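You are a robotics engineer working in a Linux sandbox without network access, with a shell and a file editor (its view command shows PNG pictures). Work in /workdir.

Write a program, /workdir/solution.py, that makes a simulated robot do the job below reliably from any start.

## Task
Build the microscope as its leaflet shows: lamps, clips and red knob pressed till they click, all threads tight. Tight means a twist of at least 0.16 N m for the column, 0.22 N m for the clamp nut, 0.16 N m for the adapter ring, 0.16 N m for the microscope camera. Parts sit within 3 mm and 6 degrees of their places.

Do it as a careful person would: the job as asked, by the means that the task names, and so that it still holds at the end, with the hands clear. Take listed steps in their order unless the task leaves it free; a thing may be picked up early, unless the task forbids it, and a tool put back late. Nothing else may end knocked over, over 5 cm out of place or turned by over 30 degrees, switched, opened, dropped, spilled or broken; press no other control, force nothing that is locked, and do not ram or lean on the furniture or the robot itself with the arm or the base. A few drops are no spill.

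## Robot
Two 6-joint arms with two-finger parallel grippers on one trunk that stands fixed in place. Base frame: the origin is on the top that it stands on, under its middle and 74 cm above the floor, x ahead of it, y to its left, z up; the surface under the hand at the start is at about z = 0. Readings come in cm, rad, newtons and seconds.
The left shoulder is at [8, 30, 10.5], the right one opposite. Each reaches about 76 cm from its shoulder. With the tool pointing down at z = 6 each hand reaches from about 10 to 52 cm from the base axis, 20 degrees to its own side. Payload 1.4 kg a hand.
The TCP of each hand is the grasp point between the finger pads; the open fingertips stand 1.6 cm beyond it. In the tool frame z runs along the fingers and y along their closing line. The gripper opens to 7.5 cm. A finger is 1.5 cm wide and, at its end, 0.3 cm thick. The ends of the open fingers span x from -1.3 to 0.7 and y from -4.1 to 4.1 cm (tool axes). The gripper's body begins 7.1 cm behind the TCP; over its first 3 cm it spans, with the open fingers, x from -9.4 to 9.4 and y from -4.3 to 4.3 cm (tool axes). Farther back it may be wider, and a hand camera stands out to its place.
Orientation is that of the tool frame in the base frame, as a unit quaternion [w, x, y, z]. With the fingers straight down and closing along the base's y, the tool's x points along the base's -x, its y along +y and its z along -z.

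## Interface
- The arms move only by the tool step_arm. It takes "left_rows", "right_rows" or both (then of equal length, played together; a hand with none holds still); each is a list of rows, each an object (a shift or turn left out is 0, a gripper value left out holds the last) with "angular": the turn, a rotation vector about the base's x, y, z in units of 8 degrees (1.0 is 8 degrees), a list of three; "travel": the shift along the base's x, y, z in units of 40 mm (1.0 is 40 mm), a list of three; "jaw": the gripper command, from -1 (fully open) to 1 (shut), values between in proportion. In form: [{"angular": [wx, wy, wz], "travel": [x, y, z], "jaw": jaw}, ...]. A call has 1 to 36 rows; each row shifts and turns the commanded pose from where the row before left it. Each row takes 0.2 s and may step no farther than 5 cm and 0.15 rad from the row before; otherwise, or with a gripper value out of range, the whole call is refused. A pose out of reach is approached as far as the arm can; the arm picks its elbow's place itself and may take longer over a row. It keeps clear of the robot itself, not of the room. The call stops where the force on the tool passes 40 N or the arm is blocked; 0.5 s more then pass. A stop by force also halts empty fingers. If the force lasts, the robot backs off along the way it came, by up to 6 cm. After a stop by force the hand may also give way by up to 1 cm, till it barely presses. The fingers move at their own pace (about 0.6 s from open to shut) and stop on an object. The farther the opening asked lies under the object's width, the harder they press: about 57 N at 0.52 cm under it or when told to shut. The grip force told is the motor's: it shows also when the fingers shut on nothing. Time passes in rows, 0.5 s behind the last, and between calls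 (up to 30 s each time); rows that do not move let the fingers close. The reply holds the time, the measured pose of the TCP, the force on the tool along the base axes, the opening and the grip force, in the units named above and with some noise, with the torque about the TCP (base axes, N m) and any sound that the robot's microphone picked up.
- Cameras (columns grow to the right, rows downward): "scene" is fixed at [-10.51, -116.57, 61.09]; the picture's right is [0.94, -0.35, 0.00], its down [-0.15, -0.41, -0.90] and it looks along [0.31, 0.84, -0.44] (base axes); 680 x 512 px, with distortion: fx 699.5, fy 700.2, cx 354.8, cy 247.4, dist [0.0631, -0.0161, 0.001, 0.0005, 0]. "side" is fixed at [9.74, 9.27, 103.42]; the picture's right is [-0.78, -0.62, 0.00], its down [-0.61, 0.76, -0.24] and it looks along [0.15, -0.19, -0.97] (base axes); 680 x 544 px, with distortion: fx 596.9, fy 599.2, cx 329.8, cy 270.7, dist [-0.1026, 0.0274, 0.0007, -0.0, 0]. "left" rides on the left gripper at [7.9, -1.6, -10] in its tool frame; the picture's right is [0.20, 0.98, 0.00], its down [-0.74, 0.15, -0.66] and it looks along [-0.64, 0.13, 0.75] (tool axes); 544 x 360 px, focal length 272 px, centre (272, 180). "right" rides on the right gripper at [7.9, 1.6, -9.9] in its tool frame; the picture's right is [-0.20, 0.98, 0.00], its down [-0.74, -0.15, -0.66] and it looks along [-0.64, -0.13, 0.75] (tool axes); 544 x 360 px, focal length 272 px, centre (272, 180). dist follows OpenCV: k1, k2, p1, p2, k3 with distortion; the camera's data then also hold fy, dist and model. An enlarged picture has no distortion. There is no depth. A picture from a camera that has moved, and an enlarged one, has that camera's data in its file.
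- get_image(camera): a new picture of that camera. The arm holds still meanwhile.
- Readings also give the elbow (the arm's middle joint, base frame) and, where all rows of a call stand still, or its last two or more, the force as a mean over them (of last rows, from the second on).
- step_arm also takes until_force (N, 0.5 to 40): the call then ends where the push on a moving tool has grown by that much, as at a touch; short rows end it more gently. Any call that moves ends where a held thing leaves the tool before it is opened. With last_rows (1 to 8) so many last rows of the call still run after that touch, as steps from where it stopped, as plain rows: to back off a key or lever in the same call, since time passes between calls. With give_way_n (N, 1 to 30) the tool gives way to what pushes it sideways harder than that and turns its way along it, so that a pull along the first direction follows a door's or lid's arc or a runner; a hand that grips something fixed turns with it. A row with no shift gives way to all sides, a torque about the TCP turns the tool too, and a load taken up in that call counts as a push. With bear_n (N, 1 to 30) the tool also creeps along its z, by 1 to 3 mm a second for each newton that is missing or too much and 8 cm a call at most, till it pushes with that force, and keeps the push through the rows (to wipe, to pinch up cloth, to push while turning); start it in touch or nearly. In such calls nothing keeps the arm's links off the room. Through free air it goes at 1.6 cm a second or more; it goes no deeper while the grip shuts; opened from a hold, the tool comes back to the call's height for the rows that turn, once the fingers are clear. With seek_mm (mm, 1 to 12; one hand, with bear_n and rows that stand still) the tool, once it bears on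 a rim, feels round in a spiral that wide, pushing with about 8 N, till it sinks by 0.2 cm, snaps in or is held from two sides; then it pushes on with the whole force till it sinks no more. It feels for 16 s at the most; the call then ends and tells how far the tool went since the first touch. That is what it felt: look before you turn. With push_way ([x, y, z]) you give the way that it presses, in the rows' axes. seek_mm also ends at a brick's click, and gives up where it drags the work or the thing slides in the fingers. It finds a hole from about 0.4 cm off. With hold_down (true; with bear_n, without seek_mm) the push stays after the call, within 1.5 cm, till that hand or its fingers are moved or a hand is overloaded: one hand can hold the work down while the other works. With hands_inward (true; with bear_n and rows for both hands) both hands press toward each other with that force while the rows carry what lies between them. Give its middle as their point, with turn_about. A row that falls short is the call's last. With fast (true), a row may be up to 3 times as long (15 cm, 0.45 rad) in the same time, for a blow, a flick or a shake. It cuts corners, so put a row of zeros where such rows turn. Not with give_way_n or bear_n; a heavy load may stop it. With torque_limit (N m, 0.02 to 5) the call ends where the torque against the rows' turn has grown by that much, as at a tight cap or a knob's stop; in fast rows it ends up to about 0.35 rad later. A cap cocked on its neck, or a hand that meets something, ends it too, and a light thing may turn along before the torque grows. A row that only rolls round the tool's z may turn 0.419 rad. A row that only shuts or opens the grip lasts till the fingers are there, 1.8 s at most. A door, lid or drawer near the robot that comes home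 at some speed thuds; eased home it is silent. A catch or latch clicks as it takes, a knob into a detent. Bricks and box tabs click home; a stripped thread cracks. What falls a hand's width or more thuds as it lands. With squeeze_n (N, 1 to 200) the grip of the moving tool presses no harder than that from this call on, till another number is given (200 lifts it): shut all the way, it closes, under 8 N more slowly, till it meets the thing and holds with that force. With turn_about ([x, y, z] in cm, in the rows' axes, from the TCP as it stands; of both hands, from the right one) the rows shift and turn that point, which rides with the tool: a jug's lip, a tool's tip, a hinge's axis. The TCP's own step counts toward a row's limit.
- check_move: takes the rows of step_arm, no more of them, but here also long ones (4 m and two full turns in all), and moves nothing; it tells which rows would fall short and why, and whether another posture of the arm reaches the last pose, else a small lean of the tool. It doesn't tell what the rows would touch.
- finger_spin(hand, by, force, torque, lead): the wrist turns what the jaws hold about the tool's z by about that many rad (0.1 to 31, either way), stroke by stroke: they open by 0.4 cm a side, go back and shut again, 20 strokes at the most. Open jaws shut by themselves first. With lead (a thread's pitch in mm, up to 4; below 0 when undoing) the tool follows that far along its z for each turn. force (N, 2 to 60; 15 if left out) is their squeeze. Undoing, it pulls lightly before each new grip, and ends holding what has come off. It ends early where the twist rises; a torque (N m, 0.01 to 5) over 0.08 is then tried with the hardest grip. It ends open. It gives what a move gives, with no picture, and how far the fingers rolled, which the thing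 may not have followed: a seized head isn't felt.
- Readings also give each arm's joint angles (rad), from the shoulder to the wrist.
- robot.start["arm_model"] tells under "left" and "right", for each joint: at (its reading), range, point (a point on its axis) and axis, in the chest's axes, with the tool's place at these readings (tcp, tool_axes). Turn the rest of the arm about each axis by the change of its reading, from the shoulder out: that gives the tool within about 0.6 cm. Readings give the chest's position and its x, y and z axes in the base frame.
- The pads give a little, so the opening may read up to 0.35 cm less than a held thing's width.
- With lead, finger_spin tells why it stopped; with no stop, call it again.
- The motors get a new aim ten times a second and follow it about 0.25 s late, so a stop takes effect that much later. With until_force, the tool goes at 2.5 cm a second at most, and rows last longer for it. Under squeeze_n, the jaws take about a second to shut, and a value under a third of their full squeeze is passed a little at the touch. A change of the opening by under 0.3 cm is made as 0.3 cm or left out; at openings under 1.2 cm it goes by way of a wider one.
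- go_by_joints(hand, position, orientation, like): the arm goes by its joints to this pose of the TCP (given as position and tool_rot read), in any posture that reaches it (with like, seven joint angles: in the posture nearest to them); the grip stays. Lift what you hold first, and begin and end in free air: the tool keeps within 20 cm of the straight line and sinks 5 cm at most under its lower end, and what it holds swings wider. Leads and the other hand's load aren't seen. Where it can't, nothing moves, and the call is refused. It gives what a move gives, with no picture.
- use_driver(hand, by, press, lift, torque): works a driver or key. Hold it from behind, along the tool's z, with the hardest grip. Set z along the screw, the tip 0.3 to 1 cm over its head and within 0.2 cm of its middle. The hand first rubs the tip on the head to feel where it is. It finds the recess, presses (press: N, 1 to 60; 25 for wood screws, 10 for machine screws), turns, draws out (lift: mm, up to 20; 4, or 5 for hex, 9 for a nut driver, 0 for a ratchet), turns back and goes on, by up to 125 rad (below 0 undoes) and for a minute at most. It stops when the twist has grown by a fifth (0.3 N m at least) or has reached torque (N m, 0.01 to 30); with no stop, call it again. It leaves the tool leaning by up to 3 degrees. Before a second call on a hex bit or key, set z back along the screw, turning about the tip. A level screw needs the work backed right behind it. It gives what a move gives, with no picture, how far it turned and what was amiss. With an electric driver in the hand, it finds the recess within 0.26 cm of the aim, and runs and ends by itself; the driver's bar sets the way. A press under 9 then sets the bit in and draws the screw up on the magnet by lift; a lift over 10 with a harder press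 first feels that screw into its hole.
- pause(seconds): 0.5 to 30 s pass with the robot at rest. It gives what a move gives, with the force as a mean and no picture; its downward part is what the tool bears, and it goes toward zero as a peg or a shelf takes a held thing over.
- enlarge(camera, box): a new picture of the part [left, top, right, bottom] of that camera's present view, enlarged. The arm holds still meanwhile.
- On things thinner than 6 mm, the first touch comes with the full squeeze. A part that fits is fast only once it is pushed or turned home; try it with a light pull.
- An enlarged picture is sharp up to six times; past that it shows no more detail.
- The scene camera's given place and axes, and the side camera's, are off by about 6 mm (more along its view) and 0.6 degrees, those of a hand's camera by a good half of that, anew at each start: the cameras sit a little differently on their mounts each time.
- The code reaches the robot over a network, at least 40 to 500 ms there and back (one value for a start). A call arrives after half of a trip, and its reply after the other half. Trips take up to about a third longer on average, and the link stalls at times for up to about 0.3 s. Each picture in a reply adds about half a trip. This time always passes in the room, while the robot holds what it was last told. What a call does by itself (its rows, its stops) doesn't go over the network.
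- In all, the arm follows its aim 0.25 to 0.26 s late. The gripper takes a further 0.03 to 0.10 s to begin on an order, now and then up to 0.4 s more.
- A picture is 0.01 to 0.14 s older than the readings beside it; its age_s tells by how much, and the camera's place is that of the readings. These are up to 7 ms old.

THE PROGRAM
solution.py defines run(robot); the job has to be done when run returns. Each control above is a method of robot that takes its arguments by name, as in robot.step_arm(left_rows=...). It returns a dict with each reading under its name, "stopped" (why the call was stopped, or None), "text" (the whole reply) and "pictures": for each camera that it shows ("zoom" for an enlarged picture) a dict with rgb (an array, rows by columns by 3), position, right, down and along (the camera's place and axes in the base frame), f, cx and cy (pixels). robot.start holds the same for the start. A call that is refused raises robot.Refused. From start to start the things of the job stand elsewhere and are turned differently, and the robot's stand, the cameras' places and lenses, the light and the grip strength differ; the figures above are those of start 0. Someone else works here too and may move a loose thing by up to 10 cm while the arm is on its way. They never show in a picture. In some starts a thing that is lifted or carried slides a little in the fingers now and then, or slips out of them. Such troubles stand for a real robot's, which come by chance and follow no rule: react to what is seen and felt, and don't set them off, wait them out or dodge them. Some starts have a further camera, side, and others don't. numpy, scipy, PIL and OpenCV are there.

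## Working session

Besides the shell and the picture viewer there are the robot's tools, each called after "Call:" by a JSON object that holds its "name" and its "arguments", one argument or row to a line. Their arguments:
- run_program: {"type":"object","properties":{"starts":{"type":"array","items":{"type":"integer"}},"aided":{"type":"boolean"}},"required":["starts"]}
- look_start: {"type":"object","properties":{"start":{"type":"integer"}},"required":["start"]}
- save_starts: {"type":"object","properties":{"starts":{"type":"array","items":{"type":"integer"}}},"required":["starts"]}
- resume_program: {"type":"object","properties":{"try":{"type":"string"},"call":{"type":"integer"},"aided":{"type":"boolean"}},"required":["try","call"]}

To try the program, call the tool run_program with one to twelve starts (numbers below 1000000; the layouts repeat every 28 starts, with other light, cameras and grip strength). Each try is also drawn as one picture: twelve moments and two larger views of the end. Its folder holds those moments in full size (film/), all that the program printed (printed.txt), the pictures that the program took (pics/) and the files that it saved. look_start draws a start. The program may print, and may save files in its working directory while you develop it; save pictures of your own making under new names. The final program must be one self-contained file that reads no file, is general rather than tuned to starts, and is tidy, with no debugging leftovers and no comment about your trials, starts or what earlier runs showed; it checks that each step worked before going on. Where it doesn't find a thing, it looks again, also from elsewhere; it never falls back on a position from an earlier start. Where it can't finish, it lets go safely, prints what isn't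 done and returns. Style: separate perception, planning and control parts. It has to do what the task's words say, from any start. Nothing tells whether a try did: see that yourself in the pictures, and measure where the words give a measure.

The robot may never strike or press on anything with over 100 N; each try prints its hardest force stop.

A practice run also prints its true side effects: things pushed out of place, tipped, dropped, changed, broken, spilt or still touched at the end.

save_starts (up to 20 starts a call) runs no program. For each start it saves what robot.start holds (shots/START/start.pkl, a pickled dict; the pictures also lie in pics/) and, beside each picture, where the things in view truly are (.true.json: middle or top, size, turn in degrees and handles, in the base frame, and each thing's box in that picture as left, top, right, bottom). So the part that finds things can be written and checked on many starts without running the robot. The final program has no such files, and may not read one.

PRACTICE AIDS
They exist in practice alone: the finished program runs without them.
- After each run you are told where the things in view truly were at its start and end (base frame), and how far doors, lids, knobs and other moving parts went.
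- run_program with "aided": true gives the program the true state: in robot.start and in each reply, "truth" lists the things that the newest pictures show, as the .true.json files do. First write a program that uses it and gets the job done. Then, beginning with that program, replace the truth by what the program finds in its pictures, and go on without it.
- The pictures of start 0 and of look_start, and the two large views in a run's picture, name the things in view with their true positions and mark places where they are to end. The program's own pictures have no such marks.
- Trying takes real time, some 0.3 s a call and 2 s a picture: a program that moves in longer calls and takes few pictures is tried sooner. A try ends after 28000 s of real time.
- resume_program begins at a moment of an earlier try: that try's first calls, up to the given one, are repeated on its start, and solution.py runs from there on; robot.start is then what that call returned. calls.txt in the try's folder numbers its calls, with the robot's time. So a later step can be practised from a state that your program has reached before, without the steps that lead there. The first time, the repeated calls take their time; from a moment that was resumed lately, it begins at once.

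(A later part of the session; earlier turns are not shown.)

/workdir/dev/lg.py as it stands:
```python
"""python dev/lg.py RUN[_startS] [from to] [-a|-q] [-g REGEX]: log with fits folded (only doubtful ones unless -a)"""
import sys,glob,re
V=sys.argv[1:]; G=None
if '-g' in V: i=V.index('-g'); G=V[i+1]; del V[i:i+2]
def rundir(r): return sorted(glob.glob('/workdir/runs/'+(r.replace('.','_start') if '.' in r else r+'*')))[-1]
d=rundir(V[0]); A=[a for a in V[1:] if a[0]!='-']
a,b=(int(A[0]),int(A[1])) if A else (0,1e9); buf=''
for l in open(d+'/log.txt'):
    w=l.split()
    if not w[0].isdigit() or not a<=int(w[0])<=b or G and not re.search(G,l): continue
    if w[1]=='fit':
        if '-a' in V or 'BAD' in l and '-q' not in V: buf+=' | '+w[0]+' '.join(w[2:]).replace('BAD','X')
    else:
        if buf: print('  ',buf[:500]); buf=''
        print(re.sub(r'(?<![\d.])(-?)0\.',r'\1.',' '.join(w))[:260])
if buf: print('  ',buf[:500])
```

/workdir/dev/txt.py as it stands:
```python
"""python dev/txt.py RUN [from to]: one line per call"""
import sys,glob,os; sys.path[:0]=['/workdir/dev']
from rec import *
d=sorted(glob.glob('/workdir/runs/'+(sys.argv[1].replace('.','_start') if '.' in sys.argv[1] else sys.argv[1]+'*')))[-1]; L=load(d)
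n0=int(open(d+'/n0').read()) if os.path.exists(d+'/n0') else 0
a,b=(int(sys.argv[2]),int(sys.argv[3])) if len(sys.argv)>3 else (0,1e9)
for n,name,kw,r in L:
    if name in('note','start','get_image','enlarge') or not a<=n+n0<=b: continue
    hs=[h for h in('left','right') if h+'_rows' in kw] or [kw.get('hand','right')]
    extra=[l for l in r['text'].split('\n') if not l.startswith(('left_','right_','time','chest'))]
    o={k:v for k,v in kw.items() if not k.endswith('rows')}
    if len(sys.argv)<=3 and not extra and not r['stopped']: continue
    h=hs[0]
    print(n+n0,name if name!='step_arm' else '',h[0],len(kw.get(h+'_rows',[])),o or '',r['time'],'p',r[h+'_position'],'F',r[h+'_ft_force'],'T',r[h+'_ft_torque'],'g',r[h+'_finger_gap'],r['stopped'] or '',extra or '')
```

Call:
{"name": "run_program", "arguments": {
  "starts": [112,113,114,115,116,117,118,119,120,121,122,123]
}}

```text
start 112: the program ran to its end; ended at 2012 s after 1093 calls; force stops 0; side effects: none; picture: runs/058_start112/film.png
truly, at the start (base frame, cm): microscope base middle [37.6, -6.6, 2.0], turned -84.0 degrees; stage plate middle [25.7, -41.9, 1.8], turned -75.0 degrees; collar middle [12.3, 4.8, 0.6], turned -98.0 degrees; lamp bracket middle [28.3, 8.7, 1.0], turned -92.0 degrees; ring light middle [44.2, -21.2, 1.1], turned -75.0 degrees; spacer tube middle [22.8, 17.0, 2.3], turned -99.0 degrees; focus arm middle [30.8, -21.0, 2.0], turned -89.0 degrees; screen bracket middle [45.6, 17.5, 0.9], turned -104.0 degrees; brass washer middle [25.2, -33.6, 1.7], turned -75.0 degrees; zoom lens middle [34.6, 21.3, 4.8], turned -89.0 degrees; small monitor middle [40.9, -39.0, 4.4], turned -75.0 degrees; stage clip middle [34.0, -40.3, 1.9], turned -75.0 degrees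; spot lamp middle [31.1, -31.0, 4.4], turned -75.0 degrees; stage clip middle [35.1, -44.7, 1.9], turned -75.0 degrees; spot lamp middle [32.3, -35.6, 4.4], turned -75.0 degrees; dimmer knob middle [32.1, 15.3, 0.9], turned -65.0 degrees
truly, at the end (base frame, cm): microscope base middle [37.6, -6.6, 2.0], turned -84.0 degrees; stage plate middle [35.2, -6.8, 2.3], turned -38.0 degrees; collar middle [45.0, -5.8, 8.2], turned -168.0 degrees; lamp bracket middle [39.3, -6.3, 9.8], turned -85.0 degrees; ring light middle [35.1, -6.7, 10.1], turned -73.0 degrees; spacer tube middle [45.0, -5.8, 13.0], turned -73.0 degrees; focus arm middle [39.6, -6.3, 17.2], turned -84.0 degrees; screen bracket middle [45.7, -12.6, 20.2], turned -84.0 degrees; brass washer middle [45.0, -5.7, 21.0], turned -35.0 degrees; zoom lens middle [35.0, -6.8, 17.0], turned -75.0 degrees; small monitor middle [46.0, -15.2, 23.5], turned -84.0 degrees; stage clip middle [37.3, -4.4, 3.1], turned -84.0 degrees; spot lamp middle [40.0, -0.5, 5.6], turned -85.0 degrees; stage clip middle [37.8, -8.8, 3.1], turned -84.0 degrees; spot lamp middle [41.2, -12.0, 5.6], turned -85.0 degrees; dimmer knob middle [29.7, -13.2, 3.2], turned -16.0 degrees

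start 113: the program ran to its end; ended at 1998 s after 1201 calls; force stops 0; side effects: none; picture: runs/058_start113/film.png
truly, at the start (base frame, cm): microscope base middle [32.2, -7.7, 2.0], turned -97.0 degrees; stage plate middle [32.0, -42.8, 1.8], turned -90.0 degrees; collar middle [24.8, 19.3, 0.6], turned -99.0 degrees; lamp bracket middle [27.2, 6.9, 1.0], turned -92.0 degrees; ring light middle [40.3, -25.1, 1.1], turned -68.0 degrees; spacer tube middle [30.3, 14.9, 2.3], turned -68.0 degrees; focus arm middle [26.5, -22.3, 2.0], turned -91.0 degrees; screen bracket middle [44.2, 16.5, 0.9], turned -97.0 degrees; brass washer middle [33.6, -34.6, 1.7], turned -90.0 degrees; zoom lens middle [31.7, 22.1, 4.8], turned -113.0 degrees; small monitor middle [47.4, -43.8, 4.4], turned -90.0 degrees; stage clip middle [40.4, -43.3, 1.9], turned -90.0 degrees; spot lamp middle [39.9, -33.6, 4.4], turned -90.0 degrees; stage clip middle [40.4, -47.8, 1.9], turned -90.0 degrees; spot lamp middle [39.9, -38.3, 4.4], turned -90.0 degrees; dimmer knob middle [38.0, 11.9, 0.9], turned -81.0 degrees
truly, at the end (base frame, cm): microscope base middle [32.2, -7.7, 2.0], turned -97.0 degrees; stage plate middle [29.7, -7.4, 2.3], turned -2.0 degrees; collar middle [39.6, -8.5, 8.2], turned -147.0 degrees; lamp bracket middle [33.8, -7.8, 9.8], turned -97.0 degrees; ring light middle [29.7, -7.3, 10.1], turned -45.0 degrees; spacer tube middle [39.6, -8.5, 13.0], turned -97.0 degrees; focus arm middle [34.2, -7.9, 17.2], turned -97.0 degrees; screen bracket middle [38.7, -15.3, 20.1], turned -97.0 degrees; brass washer middle [39.6, -8.6, 21.0], turned -62.0 degrees; zoom lens middle [29.6, -7.4, 17.0], turned 180.0 degrees; small monitor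 middle [38.4, -17.9, 23.4], turned -97.0 degrees; stage clip middle [32.4, -5.5, 3.1], turned -96.0 degrees; spot lamp middle [35.8, -2.2, 5.6], turned -97.0 degrees; stage clip middle [31.9, -9.8, 3.1], turned -97.0 degrees; spot lamp middle [34.5, -13.8, 5.6], turned -96.0 degrees; dimmer knob middle [23.1, -12.4, 3.2], turned -46.0 degrees

start 114: the program ran to its end; ended at 2150 s after 1186 calls; force stops 0; side effects: none; picture: runs/058_start114/film.png
truly, at the start (base frame, cm): microscope base middle [33.8, -8.3, 2.0], turned -91.0 degrees; stage plate middle [23.2, -37.8, 1.8], turned -107.0 degrees; collar middle [22.7, 17.5, 0.6], turned -94.0 degrees; lamp bracket middle [31.7, 7.6, 1.0], turned -85.0 degrees; ring light middle [43.0, -21.2, 1.1], turned -90.0 degrees; spacer tube middle [27.9, 19.0, 2.3], turned -109.0 degrees; focus arm middle [27.5, -21.1, 2.0], turned -92.0 degrees; screen bracket middle [45.0, 17.7, 0.9], turned -99.0 degrees; brass washer middle [27.2, -30.4, 1.7], turned -107.0 degrees; zoom lens middle [34.1, 22.5, 4.8], turned -80.0 degrees; small monitor middle [37.6, -43.3, 4.4], turned -107.0 degrees; stage clip middle [31.0, -40.8, 1.9], turned -107.0 degrees; spot lamp middle [33.5, -31.4, 4.4], turned -107.0 degrees; stage clip middle [29.7, -45.1, 1.9], turned -107.0 degrees; spot lamp middle [32.1, -35.9, 4.4], turned -107.0 degrees; dimmer knob middle [34.0, 16.8, 0.9], turned -95.0 degrees
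truly, at the end (base frame, cm): microscope base middle [33.8, -8.3, 2.0], turned -91.0 degrees; stage plate middle [31.3, -8.2, 2.3], turned 66.0 degrees; collar middle [41.3, -8.5, 8.2], turned -163.0 degrees; lamp bracket middle [35.5, -8.4, 9.8], turned -91.0 degrees; ring light middle [31.4, -8.3, 10.2], turned -63.0 degrees; spacer tube middle [41.3, -8.5, 13.0], turned -115.0 degrees; focus arm middle [35.9, -8.3, 17.2], turned -92.0 degrees; screen bracket middle [41.3, -15.3, 20.2], turned -90.0 degrees; brass washer middle [41.4, -8.5, 21.0], turned -45.0 degrees; zoom lens middle [31.3, -8.2, 17.0], turned -110.0 degrees; small monitor middle [41.2, -17.8, 23.4], turned -90.0 degrees; stage clip middle [33.9, -6.1, 3.1], turned -91.0 degrees; spot lamp middle [37.0, -2.5, 5.6], turned -92.0 degrees; stage clip middle [33.8, -10.5, 3.1], turned -92.0 degrees; spot lamp middle [36.7, -14.1, 5.6], turned -92.0 degrees; dimmer knob middle [25.2, -13.9, 3.2], turned 65.0 degrees

start 115: the program ran to its end; ended at 2377 s after 1146 calls; force stops 0; side effects: none; picture: runs/058_start115/film.png
truly, at the start (base frame, cm): microscope base middle [33.1, -7.3, 2.0], turned -83.0 degrees; stage plate middle [22.2, -39.5, 1.8], turned -98.0 degrees; collar middle [16.2, 6.4, 0.6], turned -121.0 degrees; lamp bracket middle [31.3, 8.2, 1.0], turned -95.0 degrees; ring light middle [42.8, -22.2, 1.1], turned -99.0 degrees; spacer tube middle [32.0, 18.4, 2.3], turned -90.0 degrees; focus arm middle [25.9, -21.7, 2.0], turned -83.0 degrees; screen bracket middle [43.3, 13.3, 0.9], turned -90.0 degrees; brass washer middle [25.0, -31.6, 1.7], turned -98.0 degrees; zoom lens middle [38.2, 27.0, 4.8], turned -80.0 degrees; small monitor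 middle [37.3, -42.7, 4.4], turned -98.0 degrees; stage clip middle [30.4, -41.2, 1.9], turned -98.0 degrees; spot lamp middle [31.4, -31.5, 4.4], turned -98.0 degrees; stage clip middle [29.7, -45.6, 1.9], turned -98.0 degrees; spot lamp middle [30.7, -36.2, 4.4], turned -98.0 degrees; dimmer knob middle [36.6, 18.0, 0.9], turned -74.0 degrees
truly, at the end (base frame, cm): microscope base middle [33.1, -7.3, 2.0], turned -83.0 degrees; stage plate middle [30.6, -7.6, 2.3], turned 84.0 degrees; collar middle [40.5, -6.4, 8.2], turned -152.0 degrees; lamp bracket middle [34.8, -7.1, 9.8], turned -83.0 degrees; ring light middle [30.6, -7.6, 10.1], turned -98.0 degrees; spacer tube middle [40.5, -6.4, 13.0], turned -89.0 degrees; focus arm middle [35.1, -7.1, 17.2], turned -83.0 degrees; screen bracket middle [41.4, -13.2, 20.2], turned -83.0 degrees; brass washer middle [40.5, -6.3, 21.0], turned -41.0 degrees; zoom lens middle [30.6, -7.6, 17.0], turned -79.0 degrees; small monitor middle [41.7, -15.7, 23.5], turned -83.0 degrees; stage clip middle [32.8, -5.1, 3.1], turned -83.0 degrees; spot lamp middle [35.4, -1.1, 5.6], turned -84.0 degrees; stage clip middle [33.3, -9.4, 3.1], turned -83.0 degrees; spot lamp middle [36.8, -12.6, 5.6], turned -84.0 degrees; dimmer knob middle [25.4, -14.1, 3.2], turned -159.0 degrees

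start 116: the program ran to its end; ended at 595 s after 367 calls; force stops 0; side effects: none; picture: runs/058_start116/film.png
truly, at the start (base frame, cm): microscope base middle [37.1, -7.4, 2.0], turned -83.0 degrees; stage plate middle [24.7, -38.0, 1.8], turned -102.0 degrees; collar middle [15.8, 12.3, 0.6], turned -105.0 degrees; lamp bracket middle [27.5, 9.1, 1.0], turned -89.0 degrees; ring light middle [42.9, -21.7, 1.1], turned -90.0 degrees; spacer tube middle [29.1, 17.3, 2.3], turned -95.0 degrees; focus arm middle [29.6, -21.2, 2.0], turned -90.0 degrees; screen bracket middle [46.6, 12.4, 0.9], turned -82.0 degrees; brass washer middle [27.9, -30.3, 1.7], turned -102.0 degrees; zoom lens middle [37.1, 21.4, 4.8], turned -89.0 degrees; small monitor middle [39.6, -42.1, 4.4], turned -102.0 degrees; stage clip middle [32.8, -40.2, 1.9], turned -102.0 degrees; spot lamp middle [34.3, -30.6, 4.4], turned -102.0 degrees; stage clip middle [31.9, -44.6, 1.9], turned -102.0 degrees; spot lamp middle [33.4, -35.2, 4.4], turned -102.0 degrees; dimmer knob middle [38.3, 11.8, 0.9], turned -76.0 degrees
truly, at the end (base frame, cm): microscope base middle [37.1, -7.4, 2.0], turned -83.0 degrees; stage plate middle [34.6, -7.8, 2.3], turned -35.0 degrees; collar middle [15.8, 12.3, 0.6], turned -105.0 degrees; lamp bracket middle [27.5, 9.1, 1.0], turned -89.0 degrees; ring light middle [42.9, -21.7, 1.1], turned -90.0 degrees; spacer tube middle [29.1, 17.3, 2.3], turned -95.0 degrees; focus arm middle [29.6, -21.2, 2.0], turned -90.0 degrees; screen bracket middle [46.6, 12.4, 0.9], turned -82.0 degrees; brass washer middle [27.9, -30.3, 1.7], turned -101.0 degrees; zoom lens middle [37.1, 21.4, 4.8], turned -89.0 degrees; small monitor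 middle [39.6, -42.1, 4.4], turned -102.0 degrees; stage clip middle [36.8, -5.2, 3.1], turned -83.0 degrees; spot lamp middle [39.4, -1.3, 5.6], turned -84.0 degrees; stage clip middle [37.3, -9.6, 3.1], turned -83.0 degrees; spot lamp middle [40.8, -12.8, 5.6], turned -83.0 degrees; dimmer knob middle [29.4, -14.2, 3.2], turned -170.0 degrees
CRASH 367 RuntimeError('cut off') ['m:build:19', 'm:persist:254', 'd:keep:32']

start 117: the program ran to its end; ended at 2315 s after 1143 calls; force stops 0; side effects: none; picture: runs/058_start117/film.png
truly, at the start (base frame, cm): microscope base middle [28.3, -7.0, 2.0], turned -91.0 degrees; stage plate middle [25.8, -40.7, 1.8], turned -81.0 degrees; collar middle [18.5, 8.9, 0.6], turned -92.0 degrees; lamp bracket middle [29.8, 8.3, 1.0], turned -90.0 degrees; ring light middle [42.9, -20.8, 1.1], turned -88.0 degrees; spacer tube middle [32.1, 19.2, 2.3], turned -93.0 degrees; focus arm middle [30.8, -20.6, 2.0], turned -87.0 degrees; screen bracket middle [42.6, 14.3, 0.9], turned -93.0 degrees; brass washer middle [26.0, -32.3, 1.7], turned -81.0 degrees; zoom lens middle [37.5, 27.2, 4.8], turned -105.0 degrees; small monitor middle [41.1, -39.2, 4.4], turned -81.0 degrees; stage clip middle [34.1, -39.8, 1.9], turned -81.0 degrees; spot lamp middle [32.1, -30.3, 4.4], turned -81.0 degrees; stage clip middle [34.9, -44.3, 1.9], turned -81.0 degrees; spot lamp middle [32.9, -35.0, 4.4], turned -81.0 degrees; dimmer knob middle [28.4, 14.4, 0.9], turned -95.0 degrees
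truly, at the end (base frame, cm): microscope base middle [28.3, -7.0, 2.0], turned -91.0 degrees; stage plate middle [25.9, -7.0, 2.3], turned 44.0 degrees; collar middle [35.8, -7.1, 8.2], turned -124.0 degrees; lamp bracket middle [30.1, -7.0, 9.8], turned -90.0 degrees; ring light middle [25.8, -7.1, 10.2], turned -95.0 degrees; spacer tube middle [35.8, -7.1, 13.0], turned -123.0 degrees; focus arm middle [30.4, -7.0, 17.2], turned -91.0 degrees; screen bracket middle [35.7, -13.9, 20.2], turned -91.0 degrees; brass washer middle [35.8, -7.0, 21.0], turned -17.0 degrees; zoom lens middle [25.8, -6.8, 17.0], turned 120.0 degrees; small monitor middle [35.6, -16.4, 23.5], turned -91.0 degrees; stage clip middle [28.3, -4.8, 3.1], turned -91.0 degrees; spot lamp middle [31.4, -1.2, 5.6], turned -92.0 degrees; stage clip middle [28.3, -9.2, 3.1], turned -90.0 degrees; spot lamp middle [31.3, -12.8, 5.6], turned -91.0 degrees; dimmer knob middle [19.8, -12.7, 3.2], turned 151.0 degrees

start 118: the program ran to its end; ended at 1965 s after 1192 calls; force stops 0; side effects: none; picture: runs/058_start118/film.png
truly, at the start (base frame, cm): microscope base middle [34.8, -6.7, 2.0], turned -96.0 degrees; stage plate middle [30.4, -40.0, 1.8], turned -94.0 degrees; collar middle [14.9, 5.5, 0.6], turned -64.0 degrees; lamp bracket middle [30.2, 8.6, 1.0], turned -87.0 degrees; ring light middle [43.8, -21.5, 1.1], turned -111.0 degrees; spacer tube middle [25.0, 16.4, 2.3], turned -72.0 degrees; focus arm middle [28.8, -22.0, 2.0], turned -86.0 degrees; screen bracket middle [46.3, 12.7, 0.9], turned -79.0 degrees; brass washer middle [32.6, -32.0, 1.7], turned -94.0 degrees; zoom lens middle [38.5, 26.7, 4.8], turned -72.0 degrees; small monitor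 middle [45.7, -42.1, 4.4], turned -94.0 degrees; stage clip middle [38.7, -41.1, 1.9], turned -94.0 degrees; spot lamp middle [38.9, -31.4, 4.4], turned -94.0 degrees; stage clip middle [38.4, -45.6, 1.9], turned -94.0 degrees; spot lamp middle [38.6, -36.1, 4.4], turned -94.0 degrees; dimmer knob middle [34.0, 15.4, 0.9], turned -104.0 degrees
truly, at the end (base frame, cm): microscope base middle [34.8, -6.7, 2.0], turned -96.0 degrees; stage plate middle [32.3, -6.5, 2.3], turned -72.0 degrees; collar middle [42.3, -7.5, 8.2], turned -128.0 degrees; lamp bracket middle [36.5, -6.9, 9.8], turned -95.0 degrees; ring light middle [32.3, -6.5, 10.1], turned -89.0 degrees; spacer tube middle [42.3, -7.5, 13.0], turned -37.0 degrees; focus arm middle [36.8, -7.0, 17.2], turned -95.0 degrees; screen bracket middle [41.7, -14.3, 20.2], turned -95.0 degrees; brass washer middle [42.3, -7.4, 21.0], turned -97.0 degrees; zoom lens middle [32.3, -6.6, 17.0], turned -11.0 degrees; small monitor middle [41.5, -16.8, 23.5], turned -95.0 degrees; stage clip middle [35.0, -4.5, 3.1], turned -95.0 degrees; spot lamp middle [38.4, -1.2, 5.6], turned -96.0 degrees; stage clip middle [34.6, -8.9, 3.1], turned -96.0 degrees; spot lamp middle [37.3, -12.8, 5.6], turned -96.0 degrees; dimmer knob middle [25.8, -11.7, 3.2], turned 148.0 degrees

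start 119: the program ran to its end; ended at 2218 s after 1149 calls; force stops 0; side effects: none; picture: runs/058_start119/film.png
truly, at the start (base frame, cm): microscope base middle [35.1, -7.1, 2.0], turned -83.0 degrees; stage plate middle [32.9, -38.5, 1.8], turned -89.0 degrees; collar middle [11.4, 4.8, 0.6], turned -58.0 degrees; lamp bracket middle [30.7, 8.9, 1.0], turned -91.0 degrees; ring light middle [43.5, -21.2, 1.1], turned -84.0 degrees; spacer tube middle [24.4, 16.8, 2.3], turned -81.0 degrees; focus arm middle [29.6, -21.2, 2.0], turned -90.0 degrees; screen bracket middle [44.1, 15.5, 0.9], turned -75.0 degrees; brass washer middle [34.3, -30.3, 1.7], turned -89.0 degrees; zoom lens middle [35.7, 22.8, 4.8], turned -95.0 degrees; small monitor middle [48.3, -39.1, 4.4], turned -89.0 degrees; stage clip middle [41.3, -38.8, 1.9], turned -89.0 degrees; spot lamp middle [40.6, -29.1, 4.4], turned -89.0 degrees; stage clip middle [41.4, -43.3, 1.9], turned -89.0 degrees; spot lamp middle [40.7, -33.8, 4.4], turned -89.0 degrees; dimmer knob middle [30.9, 15.8, 0.9], turned -77.0 degrees
truly, at the end (base frame, cm): microscope base middle [35.1, -7.1, 2.0], turned -83.0 degrees; stage plate middle [32.6, -7.4, 2.3], turned 26.0 degrees; collar middle [42.5, -6.2, 8.2], turned -105.0 degrees; lamp bracket middle [36.8, -7.0, 9.8], turned -82.0 degrees; ring light middle [32.5, -7.5, 10.1], turned -81.0 degrees; spacer tube middle [42.5, -6.2, 13.0], turned -63.0 degrees; focus arm middle [37.1, -6.9, 17.2], turned -83.0 degrees; screen bracket middle [43.4, -12.9, 20.2], turned -82.0 degrees; brass washer middle [42.4, -6.1, 21.0], turned -46.0 degrees; zoom lens middle [32.6, -7.4, 17.0], turned 121.0 degrees; small monitor middle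 [43.7, -15.5, 23.5], turned -82.0 degrees; stage clip middle [34.8, -4.9, 3.1], turned -83.0 degrees; spot lamp middle [37.4, -0.9, 5.6], turned -83.0 degrees; stage clip middle [35.3, -9.2, 3.1], turned -83.0 degrees; spot lamp middle [38.8, -12.4, 5.6], turned -83.0 degrees; dimmer knob middle [27.3, -13.9, 3.2], turned -86.0 degrees

start 120: the program ran to its end; ended at 2489 s after 1333 calls; force stops 0; side effects: none; picture: runs/058_start120/film.png
truly, at the start (base frame, cm): microscope base middle [38.0, -6.9, 2.0], turned -99.0 degrees; stage plate middle [31.4, -38.3, 1.8], turned -98.0 degrees; collar middle [22.0, 19.1, 0.6], turned -103.0 degrees; lamp bracket middle [27.0, 9.2, 1.0], turned -90.0 degrees; ring light middle [43.2, -21.0, 1.1], turned -94.0 degrees; spacer tube middle [30.5, 16.4, 2.3], turned -97.0 degrees; focus arm middle [29.2, -21.2, 2.0], turned -89.0 degrees; screen bracket middle [43.9, 16.0, 0.9], turned -80.0 degrees; brass washer middle [34.1, -30.5, 1.7], turned -98.0 degrees; zoom lens middle [33.5, 23.3, 4.8], turned -108.0 degrees; small monitor middle [46.5, -41.5, 4.4], turned -98.0 degrees; stage clip middle [39.6, -40.0, 1.9], turned -98.0 degrees; spot lamp middle [40.5, -30.4, 4.4], turned -98.0 degrees; stage clip middle [39.0, -44.5, 1.9], turned -98.0 degrees; spot lamp middle [39.9, -35.0, 4.4], turned -98.0 degrees; dimmer knob middle [35.9, 16.5, 0.9], turned -78.0 degrees
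truly, at the end (base frame, cm): microscope base middle [38.0, -6.9, 2.0], turned -99.0 degrees; stage plate middle [35.5, -6.4, 2.3], turned -5.0 degrees; collar middle [45.4, -8.1, 8.2], turned -167.0 degrees; lamp bracket middle [39.7, -7.1, 9.8], turned -100.0 degrees; ring light middle [35.6, -6.4, 10.1], turned -79.0 degrees; spacer tube middle [45.4, -8.1, 13.0], turned -100.0 degrees; focus arm middle [40.0, -7.2, 17.2], turned -99.0 degrees; screen bracket middle [44.2, -14.8, 20.2], turned -100.0 degrees; brass washer middle [45.4, -8.0, 21.0], turned -91.0 degrees; zoom lens middle [35.5, -6.4, 16.9], turned 95.0 degrees; small monitor middle [43.7, -17.3, 23.5], turned -100.0 degrees; stage clip middle [38.3, -4.7, 3.1], turned -99.0 degrees; spot lamp middle [41.9, -1.6, 5.6], turned -99.0 degrees; stage clip middle [37.6, -9.1, 3.1], turned -99.0 degrees; spot lamp middle [40.1, -13.1, 5.6], turned -99.0 degrees; dimmer knob middle [28.7, -11.3, 3.2], turned -34.0 degrees

start 121: the program ran to its end; ended at 2011 s after 1126 calls; force stops 0; side effects: none; picture: runs/058_start121/film.png
truly, at the start (base frame, cm): microscope base middle [28.9, -5.9, 2.0], turned -94.0 degrees; stage plate middle [21.2, -38.7, 1.8], turned -100.0 degrees; collar middle [12.2, 5.6, 0.6], turned -108.0 degrees; lamp bracket middle [28.0, 8.3, 1.0], turned -95.0 degrees; ring light middle [43.0, -21.2, 1.1], turned -90.0 degrees; spacer tube middle [31.5, 15.5, 2.3], turned -86.0 degrees; focus arm middle [29.8, -20.4, 2.0], turned -83.0 degrees; screen bracket middle [43.8, 17.0, 0.9], turned -84.0 degrees; brass washer middle [24.2, -30.9, 1.7], turned -100.0 degrees; zoom lens middle [31.1, 21.7, 4.8], turned -96.0 degrees; small monitor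 middle [36.2, -42.4, 4.4], turned -100.0 degrees; stage clip middle [29.3, -40.7, 1.9], turned -100.0 degrees; spot lamp middle [30.6, -31.1, 4.4], turned -100.0 degrees; stage clip middle [28.6, -45.1, 1.9], turned -100.0 degrees; spot lamp middle [29.8, -35.7, 4.4], turned -100.0 degrees; dimmer knob middle [49.7, 11.4, 0.9], turned -60.0 degrees
truly, at the end (base frame, cm): microscope base middle [28.9, -5.9, 2.0], turned -94.0 degrees; stage plate middle [26.4, -5.7, 2.3], turned 50.0 degrees; collar middle [36.4, -6.5, 8.2], turned -153.0 degrees; lamp bracket middle [30.6, -6.0, 9.8], turned -95.0 degrees; ring light middle [26.4, -5.7, 10.1], turned -6.0 degrees; spacer tube middle [36.3, -6.5, 13.0], turned -144.0 degrees; focus arm middle [30.9, -6.1, 17.2], turned -94.0 degrees; screen bracket middle [35.8, -13.3, 20.2], turned -94.0 degrees; brass washer middle [36.4, -6.4, 21.0], turned -23.0 degrees; zoom lens middle [26.4, -5.7, 17.0], turned -26.0 degrees; small monitor middle [35.6, -15.9, 23.5], turned -94.0 degrees; stage clip middle [29.0, -3.7, 3.1], turned -94.0 degrees; spot lamp middle [32.3, -0.3, 5.6], turned -95.0 degrees; stage clip middle [28.7, -8.1, 3.1], turned -94.0 degrees; spot lamp middle [31.5, -11.9, 5.6], turned -95.0 degrees; dimmer knob middle [20.0, -11.1, 3.2], turned -33.0 degrees

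start 122: the program ran to its end; ended at 2019 s after 1184 calls; force stops 0; side effects: none; picture: runs/058_start122/film.png
truly, at the start (base frame, cm): microscope base middle [36.8, -7.1, 2.0], turned -97.0 degrees; stage plate middle [22.5, -40.0, 1.8], turned -94.0 degrees; collar middle [20.9, 18.0, 0.6], turned -85.0 degrees; lamp bracket middle [30.2, 7.3, 1.0], turned -90.0 degrees; ring light middle [41.1, -21.6, 1.1], turned -102.0 degrees; spacer tube middle [26.4, 14.9, 2.3], turned -107.0 degrees; focus arm middle [25.1, -23.5, 2.0], turned -92.0 degrees; screen bracket middle [45.8, 14.8, 0.9], turned -82.0 degrees; brass washer middle [24.7, -31.9, 1.7], turned -94.0 degrees; zoom lens middle [36.0, 21.7, 4.8], turned -68.0 degrees; small monitor middle [37.8, -42.1, 4.4], turned -94.0 degrees; stage clip middle [30.8, -41.1, 1.9], turned -94.0 degrees; spot lamp middle [31.1, -31.4, 4.4], turned -94.0 degrees; stage clip middle [30.5, -45.6, 1.9], turned -94.0 degrees; spot lamp middle [30.7, -36.1, 4.4], turned -94.0 degrees; dimmer knob middle [33.0, 15.5, 0.9], turned -86.0 degrees
truly, at the end (base frame, cm): microscope base middle [36.8, -7.1, 2.0], turned -97.0 degrees; stage plate middle [34.2, -6.8, 2.3], turned 60.0 degrees; collar middle [44.2, -8.0, 8.2], turned -111.0 degrees; lamp bracket middle [38.5, -7.3, 9.8], turned -97.0 degrees; ring light middle [34.3, -6.7, 10.1], turned -116.0 degrees; spacer tube middle [44.2, -8.1, 13.0], turned -146.0 degrees; focus arm middle [38.8, -7.4, 17.2], turned -97.0 degrees; screen bracket middle [43.4, -14.9, 20.1], turned -97.0 degrees; brass washer middle [44.2, -8.1, 21.0], turned -23.0 degrees; zoom lens middle [34.2, -6.9, 17.0], turned -152.0 degrees; small monitor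 middle [43.0, -17.4, 23.4], turned -97.0 degrees; stage clip middle [37.0, -4.9, 3.1], turned -97.0 degrees; spot lamp middle [40.5, -1.7, 5.6], turned -98.0 degrees; stage clip middle [36.5, -9.2, 3.1], turned -98.0 degrees; spot lamp middle [39.0, -13.2, 5.6], turned -98.0 degrees; dimmer knob middle [27.6, -11.7, 3.2], turned -126.0 degrees

start 123: the program ran to its end; ended at 2164 s after 1309 calls; force stops 0; side effects: none; picture: runs/058_start123/film.png
truly, at the start (base frame, cm): microscope base middle [34.8, -5.9, 2.0], turned -89.0 degrees; stage plate middle [30.1, -40.0, 1.8], turned -92.0 degrees; collar middle [30.3, 22.3, 0.6], turned -51.0 degrees; lamp bracket middle [26.3, 8.0, 1.0], turned -90.0 degrees; ring light middle [35.5, -20.1, 1.1], turned -96.0 degrees; spacer tube middle [21.9, 15.7, 2.3], turned -85.0 degrees; focus arm middle [22.8, -20.3, 2.0], turned -80.0 degrees; screen bracket middle [46.3, 13.0, 0.9], turned -82.0 degrees; brass washer middle [32.0, -31.9, 1.7], turned -92.0 degrees; zoom lens middle [41.2, 26.5, 4.8], turned -72.0 degrees; small monitor middle [45.4, -41.6, 4.4], turned -92.0 degrees; stage clip middle [38.4, -40.8, 1.9], turned -92.0 degrees; spot lamp middle [38.4, -31.1, 4.4], turned -92.0 degrees; stage clip middle [38.3, -45.3, 1.9], turned -92.0 degrees; spot lamp middle [38.2, -35.8, 4.4], turned -92.0 degrees; dimmer knob middle [29.9, 16.7, 0.9], turned -91.0 degrees
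truly, at the end (base frame, cm): microscope base middle [34.7, -5.9, 2.0], turned -89.0 degrees; stage plate middle [32.2, -5.9, 2.3], turned 54.0 degrees; collar middle [42.2, -5.8, 8.2], turned -70.0 degrees; lamp bracket middle [36.4, -5.9, 9.8], turned -90.0 degrees; ring light middle [32.3, -5.9, 10.1], turned -127.0 degrees; spacer tube middle [42.2, -5.8, 13.0], turned -42.0 degrees; focus arm middle [36.8, -5.8, 17.2], turned -90.0 degrees; screen bracket middle [42.3, -12.6, 20.2], turned -89.0 degrees; brass washer middle [42.2, -5.7, 21.0], turned -86.0 degrees; zoom lens middle [32.2, -5.8, 17.0], turned 5.0 degrees; small monitor middle [42.3, -15.1, 23.5], turned -90.0 degrees; stage clip middle [34.7, -3.7, 3.1], turned -89.0 degrees; spot lamp middle [37.7, -0.1, 5.6], turned -89.0 degrees; stage clip middle [34.7, -8.1, 3.1], turned -89.0 degrees; spot lamp middle [37.9, -11.7, 5.6], turned -89.0 degrees; dimmer knob middle [26.3, -11.8, 3.2], turned -61.0 degrees
```

```bash
cd /workdir && grep -H "TROUBLE\|REDO\|MAKE ROOM\|mistaken" runs/058_start*/log.txt | sed 's#runs/058_start##; s#/log.txt##' | cut -c1-170; python dev/lg.py 058.116 285 370 | cut -c1-200 | tail -70
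```

```text
113:329 TROUBLE the right hand was stopped: the arm can't take that pose from this posture
114:665 TROUBLE the screen bracket is not between the fingers as it should be
114:795 TROUBLE the left hand was stopped: the arm can't take that pose from this posture
115:630 TROUBLE no free path for the right arm
116:334 TROUBLE the right hand was stopped: the arm can't take that pose from this posture
116:345 TROUBLE the right hand was stopped: the arm can't take that pose from this posture
116:356 TROUBLE the right hand was stopped: the arm can't take that pose from this posture
116:367 TROUBLE the right hand was stopped: the arm can't take that pose from this posture
118:1010 TROUBLE the focus arm is not where it should be
119:515 TROUBLE the screen bracket is not where it should be
119:1109 TROUBLE no hold in which the monitor can be put home
120:1054 TROUBLE no way to take the lens
120:1291 REDO monitor
121:53 TROUBLE the knob is not between the fingers as it should be
121:453 TROUBLE the ring light is not where it should be
288 turn 144.00 .08 [-1.2 -1.9 .6] .00 .53 1.92
291 turn 144.00 .01 [-.2 -.6 1.9] .00 .46 1.92
294 turn 144.00 .03 [1.1 1.2 1.9] .00 .39 1.92
297 turn 144.00 .01 [1.5 2.1 2.8] .00 .30 1.92
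300 turn 144.00 -.03 [.7 2.4 2. ] .00 .26 1.92
303 turn 144.00 .05 [ 1. -.5 1.4] .00 .18 1.92
306 turn 144.00 .02 [ .4 -.4 1.1] .00 .13 1.92
    | 308r base 20 1.00/1.0 X
309 turn 28.80 .06 [ .6 -.3 2.5] .00 .12 1.92
310 turn 28.80 .12 [4.9 1.7 3.4] .00 .11 1.92
311 turn 28.80 .01 [-1. -.2 1.5] .00 .10 1.92
312 turn 28.80 .11 [-.3 -.5 4.1] .00 .08 1.92
313 turn 28.80 .07 [-3.3 -6.6 -.1] .00 .07 1.92
    | 315r base 16 1.00/0.2 X
316 turn 28.80 .04 [ .1 -1. 2.7] .00 -.03 1.92
317 turn 28.80 .03 [-1.2 -1.8 3.2] .00 -.03 1.92
318 turn 28.80 .08 [-.8 -1.2 2. ] .00 -.03 1.92
319 turn 28.80 .10 [-.2 -.2 -.6] .00 -.03 1.92
320 turn 28.80 .01 [ .5 -.8 .7] .00 -.03 1.92
323 turn 28.80 .03 [-1. 1.6 1.4] .00 -.01 1.92
324 turn 28.80 .02 [-1.8 -2.3 4.2] .00 -.01 1.92
325 turn 28.80 .08 [-.2 -1.2 1.2] .00 -.01 1.92
326 turn 28.80 .05 [-.2 . 1.5] .00 -.01 1.92
327 turn 28.80 .25 [-2.1 -2.1 1.2] .00 -.01 1.92
    | 329r lamp 1 17 1.00/0.3 X
330 turn 25.00 .31 [-1.5 -1.4 .8] .00 -.03 1.92
333 turn 28.80 .41 [5.5 1.7 3.2] .00 -.05 1.92
334 TROUBLE the right hand was stopped: the arm can't take that pose from this posture
334 SAVED trouble334 wall 824 cpu 111
337 TURN column right 56.00 144.00 10
344 turn 28.80 .26 [3.8 2. 2.4] .00 -.06 1.92
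345 TROUBLE the right hand was stopped: the arm can't take that pose from this posture
345 SAVED trouble345 wall 840 cpu 114
348 TURN column right 56.00 144.00 10
355 turn 28.80 .24 [5.4 2.2 1.4] .00 -.06 1.92
356 TROUBLE the right hand was stopped: the arm can't take that pose from this posture
356 SAVED trouble356 wall 857 cpu 117
359 TURN column right 56.00 144.00 10
366 turn 28.80 .33 [5.8 2.1 1.3] .00 -.05 1.92
367 TROUBLE the right hand was stopped: the arm can't take that pose from this posture
367 SAVED trouble367 wall 875 cpu 121
367 SAVED crash wall 875 cpu 121
```

```bash
cd /workdir && python dev/txt.py 058.116 327 335 | cut -c1-420; echo; python dev/txt.py 058.113 327 329 | cut -c1-420; echo; python dev/txt.py 058.114 793 795 | cut -c1-420; python dev/lg.py 058.113 315 345 -q| cut -c1-160; python dev/lg.py 058.114 785 810 -q| cut -c1-160
```

```text
327  r 5  528.1 p [44.11, -6.5, 13.52] F [-2.1, -2.1, 1.2] T [0.07, -0.11, 0.24] g 1.92  ["right joints allow a turn about the tool's z of: [0.524, -3.665]"]
328  r 12  531.3 p [44.44, -7.09, 13.9] F [-1.3, 0.5, -1.0] T [0.03, -0.04, -0.07] g 3.32  ["right joints allow a turn about the tool's z of: [2.269, -1.745]"]
330  r 6 {'squeeze_n': 50} 533.5 p [44.33, -6.78, 13.84] F [-1.5, -1.4, 0.8] T [0.02, -0.05, 0.31] g 1.92  ["right joints allow a turn about the tool's z of: [1.92, -2.094]"]
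331  r 13  537.1 p [44.73, -6.97, 14.15] F [-6.2, 1.1, -2.2] T [-0.03, 0.03, -0.03] g 3.32  ["right joints allow a turn about the tool's z of: [3.665, -0.349]"]
333  r 6 {'squeeze_n': 50} 539.5 p [44.83, -6.67, 13.96] F [5.5, 1.7, 3.2] T [-0.07, 0.27, 0.4] g 1.92  ["right joints allow a turn about the tool's z of: [2.967, -1.222]"]
334  r 5  540.9 p [44.93, -6.73, 13.98] F [0.3, 0.2, -0.6] T [0.01, 0.01, 0.0] g 3.32  ["right hand out of reach, approached as far as the arm can: row 1 (row 1: the arm can't take that pose from this posture; short by 0.0 cm and 0.07 rad)", "right joints allow a turn about the tool's z of: [2.967, -1.222]"]
335  l 1  541.7 p [25.0, 34.19, 20.82] F [1.1, -0.6, -0.3] T [-0.02, -0.01, -0.01] g 7.51  ["left joints allow a turn about the tool's z of: [2.269, -2.269]"]

327  r 7 {'squeeze_n': 50} 542.8 p [39.54, -8.38, 17.58] F [2.6, 1.2, 3.2] T [-0.22, 0.2, 0.03] g 1.92  ["right joints allow a turn about the tool's z of: [2.793, -1.396]"]
328  r 6  544.5 p [39.47, -8.12, 17.75] F [4.3, 0.5, 3.1] T [0.08, 0.34, 0.33] g 1.91  ["right joints allow a turn about the tool's z of: [2.094, -2.094]"]
329  r 3  546.4 p [39.55, -8.19, 17.79] F [0.7, 0.1, -0.2] T [0.01, 0.0, -0.01] g 3.31  ["right hand out of reach, approached as far as the arm can: row 1 (row 1: the arm can't take that pose from this posture; short by 0.0 cm and 0.052 rad)", "right joints allow a turn about the tool's z of: [2.094, -2.094]"]

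794  l 7 {'squeeze_n': 40} 1362.3 p [41.26, -8.74, 23.76] F [0.3, 0.1, 3.9] T [-0.06, 0.04, 0.25] g 3.48  ["left joints allow a turn about the tool's z of: [2.269, -1.745]"]
795  l 2  1363.9 p [41.3, -8.77, 23.77] F [1.4, -1.6, 0.2] T [0.01, 0.0, -0.01] g 4.88  ["left hand out of reach, approached as far as the arm can: row 1 (row 1: the arm can't take that pose from this posture; short by 0.0 cm and 0.07 rad)", "left joints allow a turn about the tool's z of: [2.269, -1.745]"]
315 turn 34.50 .01 [.4 .6 2.2] .00 .10 1.91
316 turn 34.50 .01 [ 1.7 -.6 2.6] .00 .09 1.91
317 turn 34.50 .08 [ .1 -2. -.5] .00 .08 1.91
318 turn 34.50 .08 [-1.4 -3.4 .2] .00 .06 1.91
321 turn 34.50 .00 [-2.2 -.8 -.4] .00 .05 1.91
322 turn 34.50 .02 [ .5 -.8 2.9] .00 .03 1.91
323 turn 34.50 .05 [ 1.3 -.7 .3] .00 .02 1.91
324 turn 34.50 .02 [-.4 -2.1 .7] .00 .00 1.91
327 turn 34.50 .04 [2.6 1.2 3.2] .00 .00 1.92
328 turn 34.50 .34 [4.3 .5 3.1] .00 .00 1.91
329 TROUBLE the right hand was stopped: the arm can't take that pose from this posture
329 SAVED trouble329 wall 819 cpu 109
332 TURN column right 35.00 138.00 13
339 turn 34.50 .34 [2.1 .6 1.5] .00 -.04 1.91
342 turn 25.00 .34 [ 2.3 -2.3 .2] .00 -.04 1.91
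345 turn 34.50 .27 [1.6 .2 2.6] .00 -.04 1.91
785 turn 32.00 .04 [-.6 -.1 .5] .00 .02 3.44
786 turn 32.00 .17 [-6.6 2.1 .2] .00 .02 3.44
789 turn 32.00 .14 [-.5 .2 1.5] .00 -.01 3.49
790 turn 32.00 .16 [-.3 .1 .8] .00 -.01 3.49
791 turn 32.00 .12 [-3.5 -1.1 -.5] .00 -.01 3.49
794 turn 32.00 .25 [.3 .1 3.9] .00 -.02 3.48
795 TROUBLE the left hand was stopped: the arm can't take that pose from this posture
795 SAVED trouble795 wall 2206 cpu 234
803 TAKE screen bracket right 56.86 180.00 -1.10 (13.5, .88)
809 at grasp [-.01 .02 .1 -.3 -.05 .15]
810 width 1.71 1.76
```

```bash
cd /workdir && grep -n "class Turning" -A 115 src/h_grasp.py
```

```text
456:class Turning:
457-    """The longest stroke that a hand can make round a seated part: its first heading and its length."""
458-
459-    def __init__(self, room, name, grip, lean):
460-        self.belief, self.name, self.hand, self.grip, self.lean = room.belief, name, room.hand, grip, lean
461-        self.body, self.whole = hand_body(room.hand, round(grip.round_about, 1)), self
462-        self.first, self.facing, angles = 0.0, yaw_of(seat_of(self.belief, name)), np.arange(0, 360, 6) * DEG
463-        free = [room.reach(tool, 0.1) is not None and room.reach(shifted(tool, EZ), 0.07) is not None
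464-                and least_clearance(room, [tool], self.body) > 0.5 for tool in map(self.tool, angles)]
465-        start, count = longest_run(free * 2)
466-        self.length = min(count - 1, 24) * 6 * DEG
467-        self.first = self.heading((start + (count - 1) / 2) * 6 * DEG - self.length / 2)
468-
469-    @property
470-    def cost(self):
471-        return self.grip.cost + 0.5 * abs(self.lean - 30 * DEG) - self.length
472-
473-    @property
474-    def is_useful(self):
475-        """A square part can be gripped afresh only a quarter turn back."""
476-        return self.length > (29 if is_round(self.name) else 95) * DEG
477-
478-    def heading(self, angle):
479-        return self.first - angle
480-
481-    def tool(self, angle, height=0.0):
482-        """The tool's pose at an angle along the stroke, which keeps its headings when the seat swings."""
483-        seat = seat_of(self.belief, self.name, height)
484-        return seat @ upright(0, 0, 0, self.facing - yaw_of(seat)) @ self.grip.tool(self.heading(angle), self.lean)
485-
486-    def arc(self, start, end, height=0.0):
487-        return [self.tool(angle, height) for angle in np.linspace(start, end, 2 + int(abs(end - start) / (7.9 * DEG)))]
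488-
489-    def beside(self, helper, opening):
490-        """The longest part of the stroke that keeps clear of the other arm; a square part is kept hold of meanwhile."""
491-        angles, part, other = np.arange(0, self.length + 0.01, 12 * DEG), copy(self), OTHER[self.hand]
492-        own, margin = (self.grip.round_about, 2.4) if is_round(self.name) else (self.grip.width, 1.75)
493-        free = [arms_apart(self.belief, {self.hand: joints_for(self.hand, self.tool(angle)), other: helper},
494-                           {self.hand: own, other: opening}) > margin for angle in angles]
495-        if not all(free):
496-            start, count = longest_run(free)
497-            part.first, part.length = self.heading(angles[start]), (count - 1) * 12 * DEG
498-        return part
499-
500-
501-def longest_run(flags):
502-    """Where the longest run of true flags begins, and its length."""
503-    runs = [[*flags, False].index(False, i) - i for i in range(len(flags))]
504-    return int(np.argmax(runs)), max(runs)
505-
506-
507-def turnings(belief, name):
508-    """The ways to turn a part on its thread, the best first."""
509-    found = []
510-    for hand in SIDE:
511-        room = Room(belief, hand, [name], other_arm=False)
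512-        for grip in {grip.tip: grip for grip in PARTS[name].grips}.values():
513-            for lean in grip.leans[grip.leans > 0]:
514-                skin = hand_body(hand, round(grip.round_about, 1)).points
515-                if all(shape_of(name).distance(upright(0, 0, 0, yaw), apply(grip.tool(0, lean), skin), 1.0) > 0.3
516-                       for yaw in (0, np.pi / 4)):
517-                    found.append(Turning(room, name, grip, lean))
518-    return sorted([turning for turning in found if turning.is_useful], key=lambda turning: turning.cost)
519-
520-
521-def steadied_turnings(belief, name, planner):
522-    """Ways to turn a part, each with a hold of the other hand on what would turn along."""
523-    held, found = PARTS[name].thread.drags, []
524-    holds, ways = planner(held).in_place(), turnings(belief, name)
525-    for hand in SIDE:
526-        best = sorted([way for way in ways if way.hand == hand], key=lambda way: -way.grip.tip)[:4]
527-        for cost, taking in some_of([(cost, t) for cost, t in holds if t.hand != hand and t.grip.spare], 50):
528-            helper = joints_for(taking.hand, belief.place(held) @ taking.hold)
529-            parts = [way.beside(helper, taking.grip.ajar) for way in best]
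530-            found += [(part.cost + 0.3 * cost, (part, taking)) for part in parts if part.length > 29 * DEG]
531-    return ranked(found)
532-
533-
534-def anchorings(belief, planner):
535-    """Holds of the right hand on the screen bracket that leave the left one room at the focus arm."""
536-    def postures(name, hand):
537-        return [(cost, t, joints_for(hand, belief.place(name) @ t.hold))
538-                for cost, t in planner(name).in_place() if t.hand == hand and t.grip.spare]
539-
540-    rings = postures("focus arm", "left")[:3]
541-    return [(cost, t) for cost, t, q in postures("screen bracket", "right")[:40]
542-            if any(arms_apart(belief, {"left": ring, "right": q}, dict(left=OPEN, right=t.grip.width)) > 3.5 for _, _, ring in rings)]
```

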